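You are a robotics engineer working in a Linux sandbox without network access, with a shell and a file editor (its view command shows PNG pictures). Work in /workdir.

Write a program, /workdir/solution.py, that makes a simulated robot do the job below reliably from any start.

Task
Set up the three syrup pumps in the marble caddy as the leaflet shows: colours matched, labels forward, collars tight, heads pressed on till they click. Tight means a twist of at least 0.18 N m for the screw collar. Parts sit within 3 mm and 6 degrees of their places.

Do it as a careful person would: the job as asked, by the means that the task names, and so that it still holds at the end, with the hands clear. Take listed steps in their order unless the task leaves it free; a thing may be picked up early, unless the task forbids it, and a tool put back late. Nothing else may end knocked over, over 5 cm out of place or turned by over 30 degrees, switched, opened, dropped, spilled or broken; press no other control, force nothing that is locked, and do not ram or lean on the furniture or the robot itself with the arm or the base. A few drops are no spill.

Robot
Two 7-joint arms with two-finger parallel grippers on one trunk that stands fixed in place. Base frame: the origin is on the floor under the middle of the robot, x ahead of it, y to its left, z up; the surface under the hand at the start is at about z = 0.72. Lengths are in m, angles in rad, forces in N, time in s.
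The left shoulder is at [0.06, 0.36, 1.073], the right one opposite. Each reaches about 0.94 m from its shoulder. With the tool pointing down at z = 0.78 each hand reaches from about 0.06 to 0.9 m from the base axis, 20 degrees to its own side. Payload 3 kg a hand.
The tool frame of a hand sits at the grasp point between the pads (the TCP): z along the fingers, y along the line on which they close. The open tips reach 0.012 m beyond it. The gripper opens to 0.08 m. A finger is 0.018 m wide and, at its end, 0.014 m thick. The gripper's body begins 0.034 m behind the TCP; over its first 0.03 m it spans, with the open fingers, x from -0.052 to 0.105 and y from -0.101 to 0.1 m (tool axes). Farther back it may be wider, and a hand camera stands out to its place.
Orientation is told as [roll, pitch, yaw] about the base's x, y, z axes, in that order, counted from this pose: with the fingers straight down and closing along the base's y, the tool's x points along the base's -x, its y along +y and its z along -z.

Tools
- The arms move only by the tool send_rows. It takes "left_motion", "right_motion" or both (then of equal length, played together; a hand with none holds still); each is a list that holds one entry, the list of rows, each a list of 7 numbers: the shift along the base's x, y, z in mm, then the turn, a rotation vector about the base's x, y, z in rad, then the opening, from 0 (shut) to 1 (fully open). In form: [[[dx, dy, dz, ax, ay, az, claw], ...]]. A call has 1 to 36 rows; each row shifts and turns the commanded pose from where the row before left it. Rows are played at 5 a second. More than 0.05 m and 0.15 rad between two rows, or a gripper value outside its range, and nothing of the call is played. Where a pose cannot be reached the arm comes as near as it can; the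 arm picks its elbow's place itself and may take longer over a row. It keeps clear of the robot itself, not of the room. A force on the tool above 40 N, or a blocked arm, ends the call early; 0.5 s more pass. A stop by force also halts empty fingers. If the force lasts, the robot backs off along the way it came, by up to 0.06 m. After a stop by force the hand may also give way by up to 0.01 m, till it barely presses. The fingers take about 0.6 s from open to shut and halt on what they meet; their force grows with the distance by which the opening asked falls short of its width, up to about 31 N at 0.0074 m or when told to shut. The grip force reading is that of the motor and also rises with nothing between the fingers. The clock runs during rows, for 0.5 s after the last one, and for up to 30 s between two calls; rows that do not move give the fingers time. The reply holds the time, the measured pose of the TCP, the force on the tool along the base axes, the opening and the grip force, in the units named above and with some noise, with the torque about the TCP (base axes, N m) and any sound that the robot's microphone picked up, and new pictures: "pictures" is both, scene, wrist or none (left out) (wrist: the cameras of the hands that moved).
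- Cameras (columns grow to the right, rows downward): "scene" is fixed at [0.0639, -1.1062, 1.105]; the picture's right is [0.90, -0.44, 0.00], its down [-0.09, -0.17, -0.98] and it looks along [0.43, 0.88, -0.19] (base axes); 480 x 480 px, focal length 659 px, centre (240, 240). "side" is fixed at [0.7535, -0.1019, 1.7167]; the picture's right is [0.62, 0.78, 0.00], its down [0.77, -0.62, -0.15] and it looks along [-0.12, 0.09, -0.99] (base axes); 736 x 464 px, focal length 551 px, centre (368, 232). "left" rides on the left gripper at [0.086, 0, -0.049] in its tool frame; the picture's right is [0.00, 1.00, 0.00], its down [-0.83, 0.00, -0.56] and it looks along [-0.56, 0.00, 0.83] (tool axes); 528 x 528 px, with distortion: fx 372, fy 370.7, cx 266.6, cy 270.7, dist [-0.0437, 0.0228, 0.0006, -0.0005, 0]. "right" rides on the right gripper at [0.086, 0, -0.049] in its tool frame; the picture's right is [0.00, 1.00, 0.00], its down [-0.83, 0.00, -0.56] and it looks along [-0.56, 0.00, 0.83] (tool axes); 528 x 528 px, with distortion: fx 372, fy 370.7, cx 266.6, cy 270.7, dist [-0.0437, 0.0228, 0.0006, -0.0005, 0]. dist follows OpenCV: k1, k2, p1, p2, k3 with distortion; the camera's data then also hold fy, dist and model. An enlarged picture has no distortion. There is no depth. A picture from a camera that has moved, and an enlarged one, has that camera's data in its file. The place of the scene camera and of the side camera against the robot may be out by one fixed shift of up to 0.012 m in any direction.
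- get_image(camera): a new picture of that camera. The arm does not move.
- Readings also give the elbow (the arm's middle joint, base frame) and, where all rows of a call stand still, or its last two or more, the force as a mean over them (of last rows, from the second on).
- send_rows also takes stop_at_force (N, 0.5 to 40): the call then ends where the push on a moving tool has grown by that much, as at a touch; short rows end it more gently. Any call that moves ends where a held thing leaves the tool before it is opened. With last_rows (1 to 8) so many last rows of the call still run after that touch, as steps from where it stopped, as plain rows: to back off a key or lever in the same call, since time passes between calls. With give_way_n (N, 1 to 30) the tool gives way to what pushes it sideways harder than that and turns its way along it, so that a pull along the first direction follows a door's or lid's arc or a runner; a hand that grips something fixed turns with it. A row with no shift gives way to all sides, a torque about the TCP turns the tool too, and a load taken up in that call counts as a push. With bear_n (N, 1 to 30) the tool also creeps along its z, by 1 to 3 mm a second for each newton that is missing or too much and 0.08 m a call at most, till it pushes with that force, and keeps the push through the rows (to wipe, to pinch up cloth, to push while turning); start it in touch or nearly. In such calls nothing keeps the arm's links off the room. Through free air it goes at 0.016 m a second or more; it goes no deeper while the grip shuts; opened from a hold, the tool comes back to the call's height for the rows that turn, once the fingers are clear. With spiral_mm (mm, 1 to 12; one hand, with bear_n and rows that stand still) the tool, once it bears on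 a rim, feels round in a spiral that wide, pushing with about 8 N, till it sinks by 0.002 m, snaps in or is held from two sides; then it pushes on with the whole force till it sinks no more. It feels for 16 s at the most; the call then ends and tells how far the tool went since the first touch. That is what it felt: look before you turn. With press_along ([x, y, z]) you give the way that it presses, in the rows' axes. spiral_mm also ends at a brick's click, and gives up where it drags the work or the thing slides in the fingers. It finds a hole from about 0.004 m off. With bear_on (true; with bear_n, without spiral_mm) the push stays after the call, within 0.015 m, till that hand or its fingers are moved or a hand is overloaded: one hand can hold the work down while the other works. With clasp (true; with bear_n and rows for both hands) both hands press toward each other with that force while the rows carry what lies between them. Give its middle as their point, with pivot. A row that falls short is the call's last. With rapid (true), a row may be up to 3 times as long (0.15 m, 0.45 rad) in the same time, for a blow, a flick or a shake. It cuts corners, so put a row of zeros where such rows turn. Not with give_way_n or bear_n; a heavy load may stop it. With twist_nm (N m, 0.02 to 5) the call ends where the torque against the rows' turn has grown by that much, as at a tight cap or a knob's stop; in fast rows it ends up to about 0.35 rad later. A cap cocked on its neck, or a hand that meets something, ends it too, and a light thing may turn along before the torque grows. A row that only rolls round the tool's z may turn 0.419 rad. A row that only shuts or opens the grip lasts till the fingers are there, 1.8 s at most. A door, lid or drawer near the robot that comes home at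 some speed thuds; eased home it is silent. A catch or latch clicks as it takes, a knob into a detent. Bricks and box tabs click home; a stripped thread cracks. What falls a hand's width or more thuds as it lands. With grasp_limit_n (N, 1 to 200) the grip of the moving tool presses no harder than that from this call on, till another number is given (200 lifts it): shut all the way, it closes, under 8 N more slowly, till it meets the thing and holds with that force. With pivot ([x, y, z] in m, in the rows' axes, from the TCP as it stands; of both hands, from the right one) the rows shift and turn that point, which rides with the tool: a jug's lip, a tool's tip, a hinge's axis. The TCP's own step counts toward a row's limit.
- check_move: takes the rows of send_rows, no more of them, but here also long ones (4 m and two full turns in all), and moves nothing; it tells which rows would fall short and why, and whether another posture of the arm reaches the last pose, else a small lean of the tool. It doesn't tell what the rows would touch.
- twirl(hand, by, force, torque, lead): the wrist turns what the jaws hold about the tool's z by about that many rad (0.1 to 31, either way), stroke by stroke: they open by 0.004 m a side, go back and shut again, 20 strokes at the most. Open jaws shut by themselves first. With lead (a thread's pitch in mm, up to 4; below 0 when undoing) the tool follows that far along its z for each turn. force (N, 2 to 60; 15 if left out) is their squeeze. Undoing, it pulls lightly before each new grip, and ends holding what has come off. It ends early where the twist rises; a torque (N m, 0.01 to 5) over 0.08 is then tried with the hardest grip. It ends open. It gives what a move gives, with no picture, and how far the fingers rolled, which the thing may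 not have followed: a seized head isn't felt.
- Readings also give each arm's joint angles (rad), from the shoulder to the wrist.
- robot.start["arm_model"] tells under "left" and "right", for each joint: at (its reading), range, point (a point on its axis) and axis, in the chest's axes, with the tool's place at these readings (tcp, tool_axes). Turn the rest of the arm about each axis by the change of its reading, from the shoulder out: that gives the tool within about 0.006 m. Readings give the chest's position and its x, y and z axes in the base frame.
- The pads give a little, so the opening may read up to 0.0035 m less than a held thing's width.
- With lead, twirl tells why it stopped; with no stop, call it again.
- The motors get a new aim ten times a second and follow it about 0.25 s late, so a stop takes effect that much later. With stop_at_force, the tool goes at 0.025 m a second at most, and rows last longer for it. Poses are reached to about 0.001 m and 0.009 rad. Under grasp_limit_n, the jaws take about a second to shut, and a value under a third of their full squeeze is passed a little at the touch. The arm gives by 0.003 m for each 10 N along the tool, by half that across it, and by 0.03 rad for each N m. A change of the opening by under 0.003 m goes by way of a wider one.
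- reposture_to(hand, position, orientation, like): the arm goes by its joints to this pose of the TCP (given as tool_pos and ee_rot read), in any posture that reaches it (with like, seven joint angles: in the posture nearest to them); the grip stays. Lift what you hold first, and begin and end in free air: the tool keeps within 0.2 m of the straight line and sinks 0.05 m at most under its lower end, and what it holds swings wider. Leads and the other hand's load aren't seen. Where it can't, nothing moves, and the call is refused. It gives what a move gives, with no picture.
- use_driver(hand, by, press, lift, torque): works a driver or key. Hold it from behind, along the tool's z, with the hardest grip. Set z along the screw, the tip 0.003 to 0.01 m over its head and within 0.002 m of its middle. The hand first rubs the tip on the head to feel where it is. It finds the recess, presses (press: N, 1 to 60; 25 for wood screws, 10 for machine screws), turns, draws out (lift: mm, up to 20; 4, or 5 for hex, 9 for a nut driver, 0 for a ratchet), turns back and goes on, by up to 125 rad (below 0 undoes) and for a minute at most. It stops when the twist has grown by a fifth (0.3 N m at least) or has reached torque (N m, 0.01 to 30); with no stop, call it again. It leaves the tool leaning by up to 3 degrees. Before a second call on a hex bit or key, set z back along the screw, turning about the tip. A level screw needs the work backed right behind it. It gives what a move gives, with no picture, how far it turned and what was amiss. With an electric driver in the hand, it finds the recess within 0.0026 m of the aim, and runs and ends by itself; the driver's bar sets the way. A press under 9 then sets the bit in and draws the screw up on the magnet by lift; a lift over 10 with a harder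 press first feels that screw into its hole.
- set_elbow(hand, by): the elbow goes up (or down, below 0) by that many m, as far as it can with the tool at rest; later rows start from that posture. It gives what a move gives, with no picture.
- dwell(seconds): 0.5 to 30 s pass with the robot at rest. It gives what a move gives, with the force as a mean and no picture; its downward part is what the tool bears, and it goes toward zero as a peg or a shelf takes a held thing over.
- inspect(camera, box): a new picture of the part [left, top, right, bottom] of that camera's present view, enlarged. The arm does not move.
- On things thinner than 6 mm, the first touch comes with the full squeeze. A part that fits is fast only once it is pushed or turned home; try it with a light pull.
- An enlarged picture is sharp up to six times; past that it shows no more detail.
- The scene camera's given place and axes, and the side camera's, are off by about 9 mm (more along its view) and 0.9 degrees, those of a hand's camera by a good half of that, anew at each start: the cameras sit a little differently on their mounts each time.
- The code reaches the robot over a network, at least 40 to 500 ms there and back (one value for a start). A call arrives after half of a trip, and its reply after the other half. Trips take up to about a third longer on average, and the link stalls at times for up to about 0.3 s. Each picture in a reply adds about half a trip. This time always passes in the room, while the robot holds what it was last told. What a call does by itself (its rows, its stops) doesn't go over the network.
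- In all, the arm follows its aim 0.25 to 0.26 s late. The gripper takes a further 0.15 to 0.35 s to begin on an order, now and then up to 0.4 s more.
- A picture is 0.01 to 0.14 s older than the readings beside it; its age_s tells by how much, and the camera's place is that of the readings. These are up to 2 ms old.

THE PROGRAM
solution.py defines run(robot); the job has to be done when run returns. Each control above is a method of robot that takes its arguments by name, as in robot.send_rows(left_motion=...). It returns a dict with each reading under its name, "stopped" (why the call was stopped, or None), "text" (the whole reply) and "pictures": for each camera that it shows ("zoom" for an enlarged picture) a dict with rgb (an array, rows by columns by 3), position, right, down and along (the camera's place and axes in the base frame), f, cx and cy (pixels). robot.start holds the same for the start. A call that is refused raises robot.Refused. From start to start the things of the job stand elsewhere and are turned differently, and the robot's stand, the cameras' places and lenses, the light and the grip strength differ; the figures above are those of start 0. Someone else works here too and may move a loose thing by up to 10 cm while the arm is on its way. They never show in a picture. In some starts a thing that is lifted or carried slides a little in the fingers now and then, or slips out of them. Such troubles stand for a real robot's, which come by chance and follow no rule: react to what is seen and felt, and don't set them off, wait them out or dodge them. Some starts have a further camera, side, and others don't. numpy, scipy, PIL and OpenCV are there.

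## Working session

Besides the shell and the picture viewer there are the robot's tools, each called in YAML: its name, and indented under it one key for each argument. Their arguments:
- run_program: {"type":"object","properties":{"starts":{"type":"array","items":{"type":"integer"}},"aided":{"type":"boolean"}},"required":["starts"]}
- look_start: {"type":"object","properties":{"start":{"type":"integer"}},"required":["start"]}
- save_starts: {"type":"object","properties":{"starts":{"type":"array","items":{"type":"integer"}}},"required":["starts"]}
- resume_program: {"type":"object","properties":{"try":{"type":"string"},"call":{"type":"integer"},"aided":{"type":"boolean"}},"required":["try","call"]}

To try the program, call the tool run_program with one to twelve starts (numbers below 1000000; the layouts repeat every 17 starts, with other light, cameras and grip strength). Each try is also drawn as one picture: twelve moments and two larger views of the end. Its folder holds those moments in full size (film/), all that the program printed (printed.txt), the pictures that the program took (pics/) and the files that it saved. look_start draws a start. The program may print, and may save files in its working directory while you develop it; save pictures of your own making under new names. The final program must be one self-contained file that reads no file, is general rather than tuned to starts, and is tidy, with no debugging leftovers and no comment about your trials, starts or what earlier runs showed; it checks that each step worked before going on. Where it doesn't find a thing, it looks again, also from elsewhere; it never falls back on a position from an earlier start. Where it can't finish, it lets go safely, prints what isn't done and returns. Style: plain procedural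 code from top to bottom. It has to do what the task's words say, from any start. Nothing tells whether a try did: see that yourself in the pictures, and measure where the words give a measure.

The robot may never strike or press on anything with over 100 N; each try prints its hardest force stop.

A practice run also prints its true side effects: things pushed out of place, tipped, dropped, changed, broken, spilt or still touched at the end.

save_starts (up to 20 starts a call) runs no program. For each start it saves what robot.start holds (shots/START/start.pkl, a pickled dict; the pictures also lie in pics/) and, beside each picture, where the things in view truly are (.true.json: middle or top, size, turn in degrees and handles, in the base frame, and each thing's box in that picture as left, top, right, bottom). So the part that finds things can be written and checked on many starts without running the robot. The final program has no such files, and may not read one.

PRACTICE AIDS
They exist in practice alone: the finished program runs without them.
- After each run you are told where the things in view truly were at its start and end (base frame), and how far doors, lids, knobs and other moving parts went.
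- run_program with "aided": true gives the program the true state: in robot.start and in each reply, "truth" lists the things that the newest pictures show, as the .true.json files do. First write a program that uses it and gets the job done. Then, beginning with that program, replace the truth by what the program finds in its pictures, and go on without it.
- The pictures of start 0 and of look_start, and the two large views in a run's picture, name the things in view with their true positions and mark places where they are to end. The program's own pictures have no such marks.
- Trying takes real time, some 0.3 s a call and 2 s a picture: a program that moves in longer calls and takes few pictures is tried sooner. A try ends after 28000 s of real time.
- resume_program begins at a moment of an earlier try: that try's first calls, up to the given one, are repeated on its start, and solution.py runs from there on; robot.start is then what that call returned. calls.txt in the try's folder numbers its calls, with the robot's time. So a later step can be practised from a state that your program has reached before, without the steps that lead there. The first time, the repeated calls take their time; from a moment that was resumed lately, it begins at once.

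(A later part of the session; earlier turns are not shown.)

View /workdir/runs/018_start0/film.png

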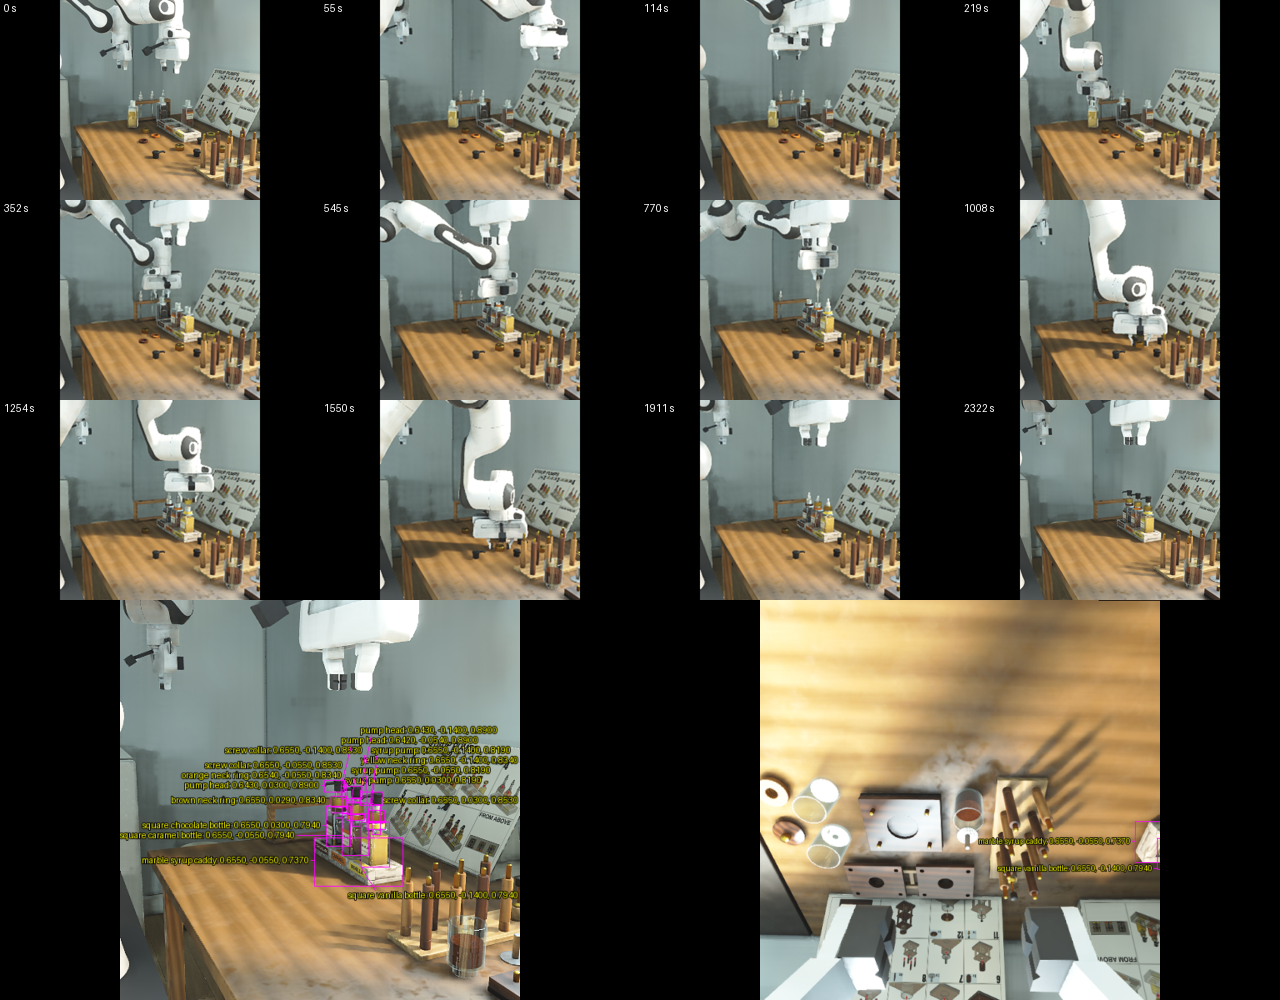

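```bash
cd /workdir && wc -l src/*.py && cat src/a_motion.py src/b_vision.py
```

```text
  126 src/a_motion.py
  162 src/b_vision.py
  216 src/c_models.py
  361 src/d_plan.py
   33 src/debug.py
  205 src/e_stock.py
  285 src/f_job.py
 1388 total
import itertools
import math

import cv2
import numpy as np
from scipy import fft
from scipy.optimize import least_squares
from scipy.spatial.transform import Rotation

HANDS = ("right", "left")
SIDE = {"right": -1, "left": 1}
UP = np.array([0.0, 0.0, 1.0])
TOOL_DOWN = np.diag([-1.0, 1.0, -1.0])
UPPER_ARM, FOREARM, WRIST_LENGTH = 0.3266, 0.3928, 0.207
CAMERA_PLACE, CAMERA_AXIS = np.array([0.086, 0.0, -0.049]), np.array([-0.56, 0.0, 0.83])
PARK = (0.36, 0.55, 1.12)
# x, y (toward the hand's own side), z, pitch, yaw (as for the right hand)
STATIONS = [(0.46, 0.29, 1.08, 0.40, 0.0), (0.46, 0.08, 1.08, 0.40, 0.0), (0.62, 0.06, 1.08, 0.20, 0.0),
            (0.67, 0.29, 1.08, 0.25, 0.0), (0.62, 0.16, 1.05, 0.15, -1.3), (0.60, 0.10, 0.99, -0.15, 0.4),
            (0.56, 0.26, 1.07, 0.20, 1.6), (0.72, 0.27, 1.07, 0.30, 1.6), (0.76, 0.08, 1.07, 0.45, 3.3),
            (0.79, 0.28, 1.07, 0.45, 3.1)]

S = {}


class Trouble(Exception):
    """Something is not as it should be."""


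def call(name, **arguments):
    S["reply"] = getattr(S["robot"], name)(**arguments)
    S["heard"] += str(S["reply"].get("heard") or "")
    return S["reply"]


def wrap(angle):
    return (angle + np.pi) % (2 * np.pi) - np.pi


def matrix(angles):
    return Rotation.from_euler("xyz", angles).as_matrix()


def shoulder(hand):
    return np.array([0.06, 0.36 * SIDE[hand], 1.073])


def bearing(hand, position):
    away = np.asarray(position) - shoulder(hand)
    return np.arctan2(away[..., 1], away[..., 0])


def unwind(hand, position, yaw):
    middle = bearing(hand, position) - SIDE[hand] * np.pi / 4
    return middle + wrap(yaw - middle)


def tool(hand):
    position = np.array(S["reply"][hand + "_tool_pos"], float)
    angles = np.array(S["reply"][hand + "_ee_rot"], float)
    guess = bearing(hand, position) + SIDE[hand] * S["reply"][hand + "_joint angles"][6]
    angles[2] = guess + wrap(angles[2] - guess)
    return position, angles


def send(hand, rows, **options):
    rows = [[float(value) for value in row] + [S["claw"][hand]] for row in rows]
    pictures = options.pop("pictures", "none")
    while True:
        reply = call("send_rows", **{hand + "_motion": [rows[:36]]}, **options,
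                     pictures=pictures if len(rows) <= 36 else "none")
        rows = rows[36:]
        if reply["stopped"] or not rows:
            return reply


def route(start, start_angles, position, angles):
    """A smooth way between two poses on which the wrist goes straight, so that it stays within reach."""
    count = math.ceil(1.5 * max(np.linalg.norm(position - start) / 0.035, np.linalg.norm(angles - start_angles) / 0.13, 0.6))
    share = np.linspace(0, 1, count + 1)[:, None]
    share = share * share * (3 - 2 * share)
    turns = Rotation.from_euler("xyz", start_angles + share * (angles - start_angles))
    lean = turns.apply(UP * WRIST_LENGTH) * [1, 1, 0]
    return start + lean[0] + share * (position + lean[-1] - start - lean[0]) - lean, turns


def move(hand, position, angles, rest=2, **options):
    points, turns = route(*tool(hand), np.array(position, float), np.array(angles, float))
    rows = np.c_[np.diff(points, axis=0) * 1000, (turns[1:] * turns[:-1].inv()).as_rotvec()]
    reply = send(hand, list(rows) + [[0] * 6] * rest, **options)
    if reply["stopped"]:
        raise Trouble("the %s hand met something on its way" % hand)
    return reply


def rise(hand, by, **options):
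    position, angles = tool(hand)
    return move(hand, position + UP * by, angles, **options)


def settle(hand, position, angles, within=0.0005):
    for _ in range(4):
        now, now_angles = tool(hand)
        if np.linalg.norm((now - position) * [1, 1, 0.5]) < within and abs(now_angles - angles).max() < 0.008:
            break
        move(hand, position, angles)


def set_jaws(hand, opening, **options):
    S["claw"][hand] = min(opening / 0.08, 1.0)
    return send(hand, [[0] * 6] * 3, **options)[hand + "_gripper_width"]


def lower(hand, position, angles, force, step):
    """Goes down to a pose step by step, holding the line; tells whether it met something on the way."""
    for _ in range(60):
        now, now_angles = tool(hand)
        drop = min(now[2] - position[2], step)
        if drop < 0.0004:
            break
        shift = np.r_[0.7 * (position - now)[:2], -drop] * 1000
        turn = 0.5 * Rotation.from_matrix(matrix(angles) @ matrix(now_angles).T).as_rotvec()
        count = math.ceil(drop / 0.003)
        if send(hand, [np.r_[shift, turn] / count] * count, stop_at_force=force)["stopped"]:
            return True
    return False


def edge_field(image):
    """Edge direction as (cos 2a, sin 2a), scaled by the edge's strength against its surroundings."""
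    gx, gy = cv2.Scharr(image, cv2.CV_32F, 1, 0) / 32, cv2.Scharr(image, cv2.CV_32F, 0, 1) / 32
    mean = np.full((1, 3), 1 / 3, np.float32)
    xx, yy, xy = (cv2.transform(product, mean) for product in (gx * gx, gy * gy, gx * gy))
    scale = np.sqrt((xx + yy + 1e-7) * (cv2.GaussianBlur(xx + yy, (0, 0), 3) + 0.015 ** 2))
    return np.dstack([(xx - yy) / scale, 2 * xy / scale])


def project(view, points):
    local = (points - view["p"]) @ view["R"]
    depth = np.maximum(local[..., 2], 1e-3)
    x, y = np.clip(local[..., 0] / depth, -3, 3), np.clip(local[..., 1] / depth, -3, 3)
    k1, k2, p1, p2, k3 = view["D"].tolist()
    r2 = x * x + y * y
    gain = 1 + r2 * (k1 + r2 * (k2 + r2 * k3))
    (fx, _, cx), (_, fy, cy), _ = view["K"].tolist()
    return np.stack([fx * (x * gain + 2 * p1 * x * y + p2 * (r2 + 2 * x * x)) + cx,
                     fy * (y * gain + p1 * (r2 + 2 * y * y) + 2 * p2 * x * y) + cy], -1)


def sample(image, pixels):
    return cv2.remap(image, np.asarray(pixels, np.float32), None, cv2.INTER_LINEAR)


def place_camera(view):
    fix = S["mount"][view["hand"]]
    view["R"] = view["R0"] @ Rotation.from_rotvec(fix[3:]).as_matrix()
    view["p"] = view["p0"] + view["R0"] @ fix[:3]


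def mask_fingers(view, margin):
    mask = np.zeros(view["rgb"].shape[:2], np.uint8)
    mask[3:-3, 3:-3] = 1
    position, axes = view["tool"]
    for side in (-1, 1):
        corners = [[x * (half + margin), side * (view["width"] / 2 + y), z]
                   for z, half, thick in ((0.012 + margin, 0.009, 0.015), (-0.008, 0.0105, 0.02), (-0.034, 0.0115, 0.03))
                   for x in (-1, 1) for y in (-margin, thick + margin)]
        outline = project(view, position + np.array(corners) @ axes.T)
        cv2.fillConvexPoly(mask, cv2.convexHull(outline.astype(np.int32)), 0)
    view["mask"] = mask


def make_view(hand, reply):
    picture = reply["pictures"][hand]
    axes = np.column_stack([picture["right"], picture["down"], picture["along"]])
    view = {"hand": hand, "rgb": picture["rgb"], "D": np.array(picture.get("dist", np.zeros(5)), float),
            "K": np.array([[picture["f"], 0, picture["cx"]], [0, picture.get("fy", picture["f"]), picture["cy"]], [0, 0, 1]]),
            "R0": Rotation.from_matrix(axes).as_matrix(), "p0": np.array(picture["position"], float),
            "tool": (np.array(reply[hand + "_tool_pos"], float), matrix(reply[hand + "_ee_rot"]) @ TOOL_DOWN),
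            "width": reply[hand + "_gripper_width"]}
    view["log"] = cv2.GaussianBlur(np.log(view["rgb"].astype(np.float32) + 10), (0, 0), 0.7)
    view["field"] = edge_field(view["log"])
    place_camera(view)
    mask_fingers(view, 0.001)
    return view


def look(hand):
    return make_view(hand, send(hand, [[0] * 6] * 2, pictures="wrist"))


def levelled_grey(view, blur, gain):
    grey = view["log"].mean(2)
    return np.clip(128 + gain * (grey - cv2.GaussianBlur(grey, (0, 0), blur)), 0, 255).astype(np.uint8)


def ray_gaps(views, first, second, rays_first, rays_second):
    axes, places = np.array([view["R"] for view in views]), np.array([view["p"] for view in views])
    a, b = np.einsum("nij,nj->ni", axes[first], rays_first), np.einsum("nij,nj->ni", axes[second], rays_second)
    base, normal = places[second] - places[first], np.cross(a, b)
    size = (normal * normal).sum(1) + 1e-12
    along_a, along_b = (np.cross(base, b) * normal).sum(1) / size, (np.cross(base, a) * normal).sum(1) / size
    gap = (base * normal).sum(1) / np.sqrt(size) / np.hypot(along_a, along_b) * views[0]["K"][0, 0]
    in_range = (np.minimum(along_a, along_b) > 0.1) & (np.maximum(along_a, along_b) < 1.5)
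    return gap, in_range, places[first] + a * along_a[:, None]


def calibrate(views):
    """Finds how the two hand cameras really sit, so that rays to the same spots meet, and the table's height."""
    features, matches = [], []
    finder = cv2.SIFT_create(1500, contrastThreshold=0.015, enable_precise_upscale=True)
    for view in views:
        mask_fingers(view, 0.012)
        keys, looks = finder.detectAndCompute(levelled_grey(view, 25, 120), view["mask"])
        small = np.array([key.size < 12 for key in keys])
        flat = cv2.undistortPoints(np.array([key.pt for key in keys])[small, None], view["K"], view["D"])[:, 0]
        rays = np.c_[flat, np.ones(len(flat))]
        features.append((rays / np.linalg.norm(rays, axis=1)[:, None], np.sqrt(looks / looks.sum(1)[:, None])[small]))
    for i, (rays, looks) in enumerate(features):
        for j, (other_rays, other_looks) in enumerate(features[:i]):
            if np.linalg.norm(views[i]["p"] - views[j]["p"]) > 0.05:
                likeness = looks @ other_looks.T
                best, top = likeness.argmax(1), np.partition(likeness, -2, axis=1)[:, -2:]
                good = (1 - top[:, 1] < 0.64 * (1 - top[:, 0])) & (likeness.argmax(0)[best] == np.arange(len(best)))
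                matches.append(np.c_[np.tile([i, j], (good.sum(), 1)), rays[good], other_rays[best[good]]])
    matches = np.vstack(matches)

    def gaps(fix, chosen):
        S["mount"] = {"right": fix[:6], "left": fix[6:]}
        for view in views:
            place_camera(view)
        return ray_gaps(views, chosen[:, 0].astype(int), chosen[:, 1].astype(int), chosen[:, 2:5], chosen[:, 5:])

    fix, usual = np.zeros(12), np.tile([0.02] * 3 + [0.04] * 3, 2)
    for gate, softness in ((15, 3), (4, 1), (1.5, 0.3)):
        gap, in_range, _ = gaps(fix, matches)
        kept = matches[in_range & (abs(gap) < gate)]
        fix = least_squares(lambda trial: np.r_[gaps(trial, kept)[0], trial / usual], fix,
                            loss="cauchy", f_scale=softness, x_scale=0.01).x
    gap, _, points = gaps(fix, kept)
    if len(kept) < 300 or np.median(abs(gap)) > 0.5:
        raise Trouble("the hand cameras' pictures don't agree")
    heights = np.arange(S["table"] - 0.06, S["table"] + 0.06, 0.0005)
    areas = [len(np.unique(np.rint(points[abs(points[:, 2] - z) < 0.001, :2] / 0.03), axis=0)) for z in heights]
    S["table"] = heights[np.convolve(areas, [1, 2, 3, 2, 1], "same").argmax()]
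    for view in views:
        mask_fingers(view, 0.001)


def depth_map(first, second):
    """Depths from two neighbouring views, for an ideal camera at the first one's place."""
    right = second["p"] - first["p"]
    base = np.linalg.norm(right)
    down = np.cross(first["R"][:, 2], right / base)
    down /= np.linalg.norm(down)
    axes = np.column_stack([right / base, down, np.cross(right / base, down)])
    rays = np.dstack(np.meshgrid(np.arange(-264, 264) / 372, np.arange(-264, 264) / 372) + (np.ones((528, 528)),)) @ axes.T
    images, masks = [], []
    for view in (first, second):
        pixels = project(view, view["p"] + rays)
        masks.append(cv2.erode(sample(view["mask"], pixels), np.ones((15, 15), np.uint8)))
        images.append(np.pad(sample(levelled_grey(view, 12, 200), pixels), ((0, 0), (96, 0)), constant_values=128))
    matcher = cv2.StereoSGBM_create(0, 96, 5, 200, 1600, 1, 31, 12, 60, 1, cv2.STEREO_SGBM_MODE_SGBM_3WAY)
    shift = matcher.compute(*images)[:, 96:] / 16
    partner = np.dstack(np.meshgrid(np.arange(528.0), np.arange(528.0)))
    partner[..., 0] -= shift
    detail = cv2.blur(abs(cv2.Sobel(images[0][:, 96:], cv2.CV_32F, 1, 0)), (3, 3))
    good = (shift > 8) & (masks[0] > 0) & (sample(masks[1], partner) > 0) & (detail > 12)
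    return first["p"], axes, rays, np.where(good, 372 * base / np.maximum(shift, 1), np.nan)


def raised_points(views, table):
    """Points above the table that several pairs of views agree on."""
    maps, found = [depth_map(*pair) for pair in zip(views[::2], views[1::2])], []
    for origin, _, rays, depth in maps:
        points = (origin + rays * depth[..., None])[::2, ::2].reshape(-1, 3)
        points = points[(points[:, 2] > table + 0.012) & (points[:, 2] < table + 0.33) & (points[:, 0] > 0.2)]
        agree, through = np.zeros(len(points)), np.zeros(len(points))
        for other_origin, axes, _, other_depth in maps:
            local = (points - other_origin) @ axes
            pixels = np.clip(np.rint(local[:, :2] / np.maximum(local[:, 2:], 0.01) * 372 + 264), 0, 527).astype(int)
            beyond = other_depth[pixels[:, 1], pixels[:, 0]] - local[:, 2]
            agree += abs(beyond) < 0.006
            through += beyond > 0.02
        found.append(points[(agree >= 2) & (agree > through)])
    found = np.vstack(found)
    cells, counts = np.unique(np.rint(found / 0.006), axis=0, return_counts=True)
    return cells[counts >= 3] * 0.006
```

```bash
cd /workdir && cat src/c_models.py
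```

```text
# A model is a table of edge points in mm, about the middle of the thing's foot, with its front toward -y:
# point, direction, the normals of the two faces that meet there, and the radius if it is a rod's outline.
def circle(z, radius, seen="always"):
    angle = np.linspace(0, 2 * np.pi, int(16 + 2 * radius), endpoint=False)
    out = np.c_[np.cos(angle), np.sin(angle), 0 * angle]
    normal = out * {"always": 0, "outside": 1, "inside": -1}[seen]
    return np.c_[out * radius + UP * z, np.cross(UP, out), normal, normal, 0 * angle]


def line(start, end, faces=((0, 0, 0), (0, 0, 0)), radius=0.0, spacing=3.5):
    start, end = np.array(start, float), np.array(end, float)
    length = np.linalg.norm(end - start)
    count = max(2, round(length / spacing))
    share = (np.arange(count)[:, None] + 0.5) / count
    return np.c_[start + share * (end - start), np.tile(np.r_[(end - start) / length, faces[0], faces[1], radius], (count, 1))]


def rod(start, end, radius, faces=((0, 0, 0), (0, 0, 0)), spacing=2):
    return np.vstack([line(start, end, faces, side * radius, spacing) for side in (-1, 1)])


def frame(x, y, z, half_x, half_y, seen="always", corner=0):
    edges = []
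    for nx, ny in ((1, 0), (0, 1), (-1, 0), (0, -1)):
        middle = np.array([x + nx * half_x, y + ny * half_y, z])
        half = np.array([-ny * (half_x - corner), nx * (half_y - corner), 0])
        normal = np.array([nx, ny, 0]) * (seen == "outside")
        edges.append(line(middle - half, middle + half, (normal, normal)))
    return np.vstack(edges)


def rounded_box(half, low, high, radius):
    edges, inner = [], half - radius
    for nx, ny in ((1, 0), (0, 1), (-1, 0), (0, -1)):
        face, turned = np.array([nx, ny, 0]), np.array([-ny, nx, 0])
        one, other = inner * (face + turned), inner * (face - turned)
        edges.append(rod(one + UP * (low + radius), one + UP * (high - radius), radius, (face, turned), 3.5))
        for z, lid in ((low + radius, -UP), (high - radius, UP)):
            edges.append(rod(one + UP * z, other + UP * z, radius, (face, lid), 3.5))
    return np.vstack(edges)


POCKETS = (-85, 0, 85)
MODELS = {
    "caddy": np.vstack([frame(0, 0, 34, 130, 42), frame(0, 0, 0, 130, 42, "outside")]
                       + [frame(x, 0, 34, 24.1, 24.1) for x in POCKETS] + [frame(x, -33, 34, 24.7, 4.5) for x in POCKETS]),
    "bottle": np.vstack([circle(128, 12.4), circle(100, 12.6), rod((0, 0, 102), (0, 0, 126), 12.7),
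                         frame(0, 0, 84, 20.75, 20.75, corner=3), rounded_box(23, 0, 100, 5)]),
    "ring": np.vstack([circle(9, 19), circle(9, 14), circle(0, 19, "outside"), circle(0, 14, "inside")]),
    "pump": np.vstack([circle(146, 4), circle(132, 7), circle(114, 12.25), rod((0, 0, 133), (0, 0, 146), 4),
                       rod((0, 0, 116), (0, 0, 132), 7), circle(112, 12.25, "outside")]),
    "collar": np.vstack([circle(19, 17.1), circle(19, 7.6), circle(0, 17.5, "outside"), rod((0, 0, 0), (0, 0, 17), 17.5)]),
    "head": np.vstack([circle(24, 11), circle(22.3, 12.9), circle(0, 10.5, "outside"), rod((0, -14, 19.4), (0, -32, 19.4), 2.9)]),
}
LIFTED_PUMP = np.vstack([MODELS["pump"], rod((0, 0, 82), (0, 0, 104), 7.5, spacing=3), circle(80, 7.5, "outside"),
                         rod((0, 0, 2), (0, 0, 66), 2.6, spacing=4), circle(0, 2.6, "outside")])
# The room that each thing takes: outlines at their heights, solid from there down to the height given.
SOLIDS = {
    "caddy": [(frame(0, 0, 34, 131, 43), 0)],
    "bottle": [(frame(0, 0, 100, 23, 23), 0), (circle(128, 12.7), 100)],
    "ring": [(circle(9, 19), 0)],
    "pump": [(circle(112, 3), 0), (circle(114, 12.3), 100), (circle(132, 7.5), 78), (circle(146, 4), 132)],
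    "collar": [(circle(19, 17.5), 0)],
    "head": [(circle(24, 13), 0), (frame(0, -24, 23, 3, 15), 13)],
}


def solids(thing):
    return [thing["p"] + np.vstack([top[:, :3], top[:, :3] * [1, 1, 0] + UP * low]) @ thing["R"].T / 1000
            for top, low in SOLIDS[thing["kind"]]]


def heading(axes):
    return math.atan2(axes[1, 0] - axes[0, 1], axes[0, 0] + axes[1, 1])


def spin(yaw):
    return matrix([0, 0, yaw])


def edge_pixels(model, position, axes, view):
    """The model's edge points that a view can show: in space, in the picture, and their normals in the picture."""
    points, along = position + model[:, :3] @ axes.T / 1000, model[:, 3:6] @ axes.T
    sight = view["p"] - points
    sight /= np.linalg.norm(sight, axis=1)[:, None]
    across = np.cross(along, sight)
    length = np.linalg.norm(across, axis=1)
    outward = across / (length[:, None] + 1e-9) * np.sign(model[:, 12:])
    points = points + outward * abs(model[:, 12:]) / 1000
    one, other = model[:, 6:9] @ axes.T, model[:, 9:12] @ axes.T
    facing = np.where(model[:, 12] == 0, np.maximum((one * sight).sum(1), (other * sight).sum(1)) > 0.15,
                      np.minimum((one * outward).sum(1), (other * outward).sum(1)) > -0.05)
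    pixels = project(view, points)
    shown = (facing | ~model[:, 6:12].any(1)) & (length > 0.3) & (sample(view["mask"], pixels[None])[0] > 0)
    points, pixels = points[shown], pixels[shown]
    step = project(view, points + along[shown] * 1e-4) - pixels
    return points, pixels, np.c_[-step[:, 1], step[:, 0]] / np.linalg.norm(step, axis=1)[:, None]


def edge_profiles(view, pixels, normals, offsets):
    field = sample(view["field"], pixels[:, None] + normals[:, None] * offsets[:, None])
    return (field[..., 0] * (normals[:, :1] ** 2 - normals[:, 1:] ** 2) + field[..., 1] * 2 * normals[:, :1] * normals[:, 1:])


def match(model, position, axes, views):
    """How well the model's edges lie on edges of the views: near 0 for chance, about 1 for a clear thing."""
    total, count = 0.0, 0
    for view in views:
        _, pixels, normals = edge_pixels(model, position, axes, view)
        if len(pixels):
            total += edge_profiles(view, pixels, normals, np.array([-0.7, 0, 0.7])).max(1).sum()
            count += len(pixels)
    return total / (count + 0.1 * len(model))


def fit(model, position, axes, views, spread, centre=None, basis=np.eye(3)):
    """Shifts and turns the model onto the views' edges; spread: how far off it may be along and about the basis."""
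    spread, rounds = np.array(spread, float), 4
    random, offsets = np.random.default_rng(0), np.arange(-40, 40.1, 0.5)
    pivot = np.zeros(3) if centre is None else axes.T @ (centre - position)
    moved = np.zeros(6)
    for stage in range(rounds):
        centre, slopes, profiles = position + axes @ pivot, [], []
        for view in views:
            points, pixels, normals = edge_pixels(model, position, axes, view)
            if len(points):
                pull = np.column_stack([((project(view, points + e * 1e-5) - pixels) * normals).sum(1) / 1e-5 for e in np.eye(3)])
                slopes.append(np.c_[pull @ basis, np.cross(points - centre, pull) @ basis] * spread)
                profiles.append(edge_profiles(view, pixels, normals, offsets))
        if not slopes:
            break
        slopes, profiles = np.vstack(slopes).astype(np.float32), np.vstack(profiles).astype(np.float32)
        starts = np.arange(len(slopes)) * len(offsets) + len(offsets) // 2
        mean, shape = np.zeros(6), np.eye(6) * 0.4 ** stage
        for _ in range(7):
            trials = mean + random.standard_normal((60 + 25 * np.count_nonzero(spread) ** 2, 6)) @ shape
            blur = np.clip(0.5 * np.median(np.linalg.norm(slopes @ shape.T, axis=1)), 0.8, 6)
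            smooth = cv2.GaussianBlur(profiles, (0, 1), blur).ravel()
            shifts = np.clip(np.rint(2 * (trials.astype(np.float32) @ slopes.T)), -80, 80).astype(np.int32)
            scores = smooth[starts + shifts].mean(1) - 0.004 * ((trials + moved) ** 2 * (spread > 0)).sum(1)
            best = trials[np.argsort(scores)[-len(trials) // 10:]]
            shape = np.linalg.cholesky(0.8 * np.cov(best.T) + 0.2 * shape.T @ shape).T
            mean = best.mean(0)
        moved += mean
        axes = Rotation.from_rotvec(basis @ (mean * spread)[3:]).as_matrix() @ axes
        position = centre + basis @ (mean * spread)[:3] - axes @ pivot
    return position, axes, match(model, position, axes, views)


def plane_field(views, z, xs, ys):
    """The edges that all views agree on at one height, as seen from above."""
    grid = np.stack(np.meshgrid(xs[::4], ys[::4]) + (np.full((len(ys) // 4, len(xs) // 4), z),), -1)
    grid[..., :2] += 1.5 * (xs[1] - xs[0])
    total, count = 0, 0
    for view in views:
        pixels = cv2.resize(project(view, grid).astype(np.float32), (len(xs), len(ys)))
        shown = cv2.erode(sample(view["mask"], pixels), np.ones((5, 5), np.uint8))
        total = total + edge_field(sample(view["log"], pixels)) * shown[..., None]
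        count = count + shown.astype(np.float32)
    return total / (count[..., None] + 0.1 * len(views))


def candidates(kind, views, z, box, number):
    """The likeliest places and turns of an upright thing with its foot at height z within the box."""
    model, step = MODELS[kind], 0.002 if kind == "caddy" else 0.001
    level = model[(model[:, 5] == 0) & ~model[:, 6:12].any(1)].copy()
    level[:, :3] += np.cross(level[:, 3:6], UP) * level[:, 12:]
    half = int(np.linalg.norm(level[:, :2], axis=1).max() / 1000 / step) + 3
    xs, ys = (low + step * (np.arange(int((high - low) / step + 2 * half) // 4 * 4) - half) for low, high in (box[:2], box[2:]))
    size = (fft.next_fast_len(len(ys)), fft.next_fast_len(len(xs)))
    spectra = {height: fft.fft2(cv2.GaussianBlur(plane_field(views, z + height / 1000, xs, ys), (0, 0), 0.9)
                                .view(np.complex64)[..., 0], size) for height in set(level[:, 2])}
    yaws = np.radians({"caddy": np.arange(0, 360, 2), "bottle": np.arange(0, 90, 6), "head": np.arange(0, 360, 8)}.get(kind, [0]))
    best, best_yaw = np.full((len(ys), len(xs)), -9.0), np.zeros((len(ys), len(xs)))
    for yaw in yaws:
        product = 0
        for height, spectrum in spectra.items():
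            edges, kernel = level[level[:, 2] == height], np.zeros(size, np.complex64)
            columns, rows = np.rint((edges[:, :3] @ spin(yaw).T)[:, :2] / 1000 / step).astype(int).T
            np.add.at(kernel, (-rows, -columns), -np.exp(-2j * (np.arctan2(edges[:, 4], edges[:, 3]) + yaw)) / len(level))
            product = product + spectrum * fft.fft2(kernel)
        score = fft.ifft2(product).real[:len(ys), :len(xs)]
        best_yaw[score > best] = yaw
        best = np.maximum(best, score)
    best, found = np.ascontiguousarray(best[half:-half, half:-half]), []
    for _ in range(number):
        row, column = np.unravel_index(best.argmax(), best.shape)
        found.append((np.array([xs[column + half], ys[row + half], z]), spin(best_yaw[row + half, column + half]), best.max()))
        cv2.circle(best, (int(column), int(row)), 12, -9, -1)
    return found


def tints(points, normal, position, axes, views):
    """The log colour of a patch of the thing in each view, or nan where the view doesn't show it."""
    points, result = position + np.asarray(points) @ axes.T / 1000, np.full((len(views), 3), np.nan)
    for row, view in zip(result, views):
        pixels, sight = project(view, points)[None], view["p"] - points.mean(0)
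        if sample(view["mask"], pixels).all() and sight @ axes @ normal > 0.25 * np.linalg.norm(sight):
            row[:] = np.median(sample(view["log"], pixels)[0], 0)
    return result


def patch(xs, ys, zs):
    return np.stack(np.meshgrid(xs, ys, zs), -1).reshape(-1, 3)


def masked(view, things):
    """The view without the parts of it that these things cover."""
    mask = view["mask"].copy()
    for thing in things:
        for points in solids(thing):
            if ((points - view["p"]) @ view["R"][:, 2]).min() > 0.01:
                cv2.fillConvexPoly(mask, cv2.convexHull(project(view, points).astype(np.int32)), 0)
    return dict(view, mask=mask)
```

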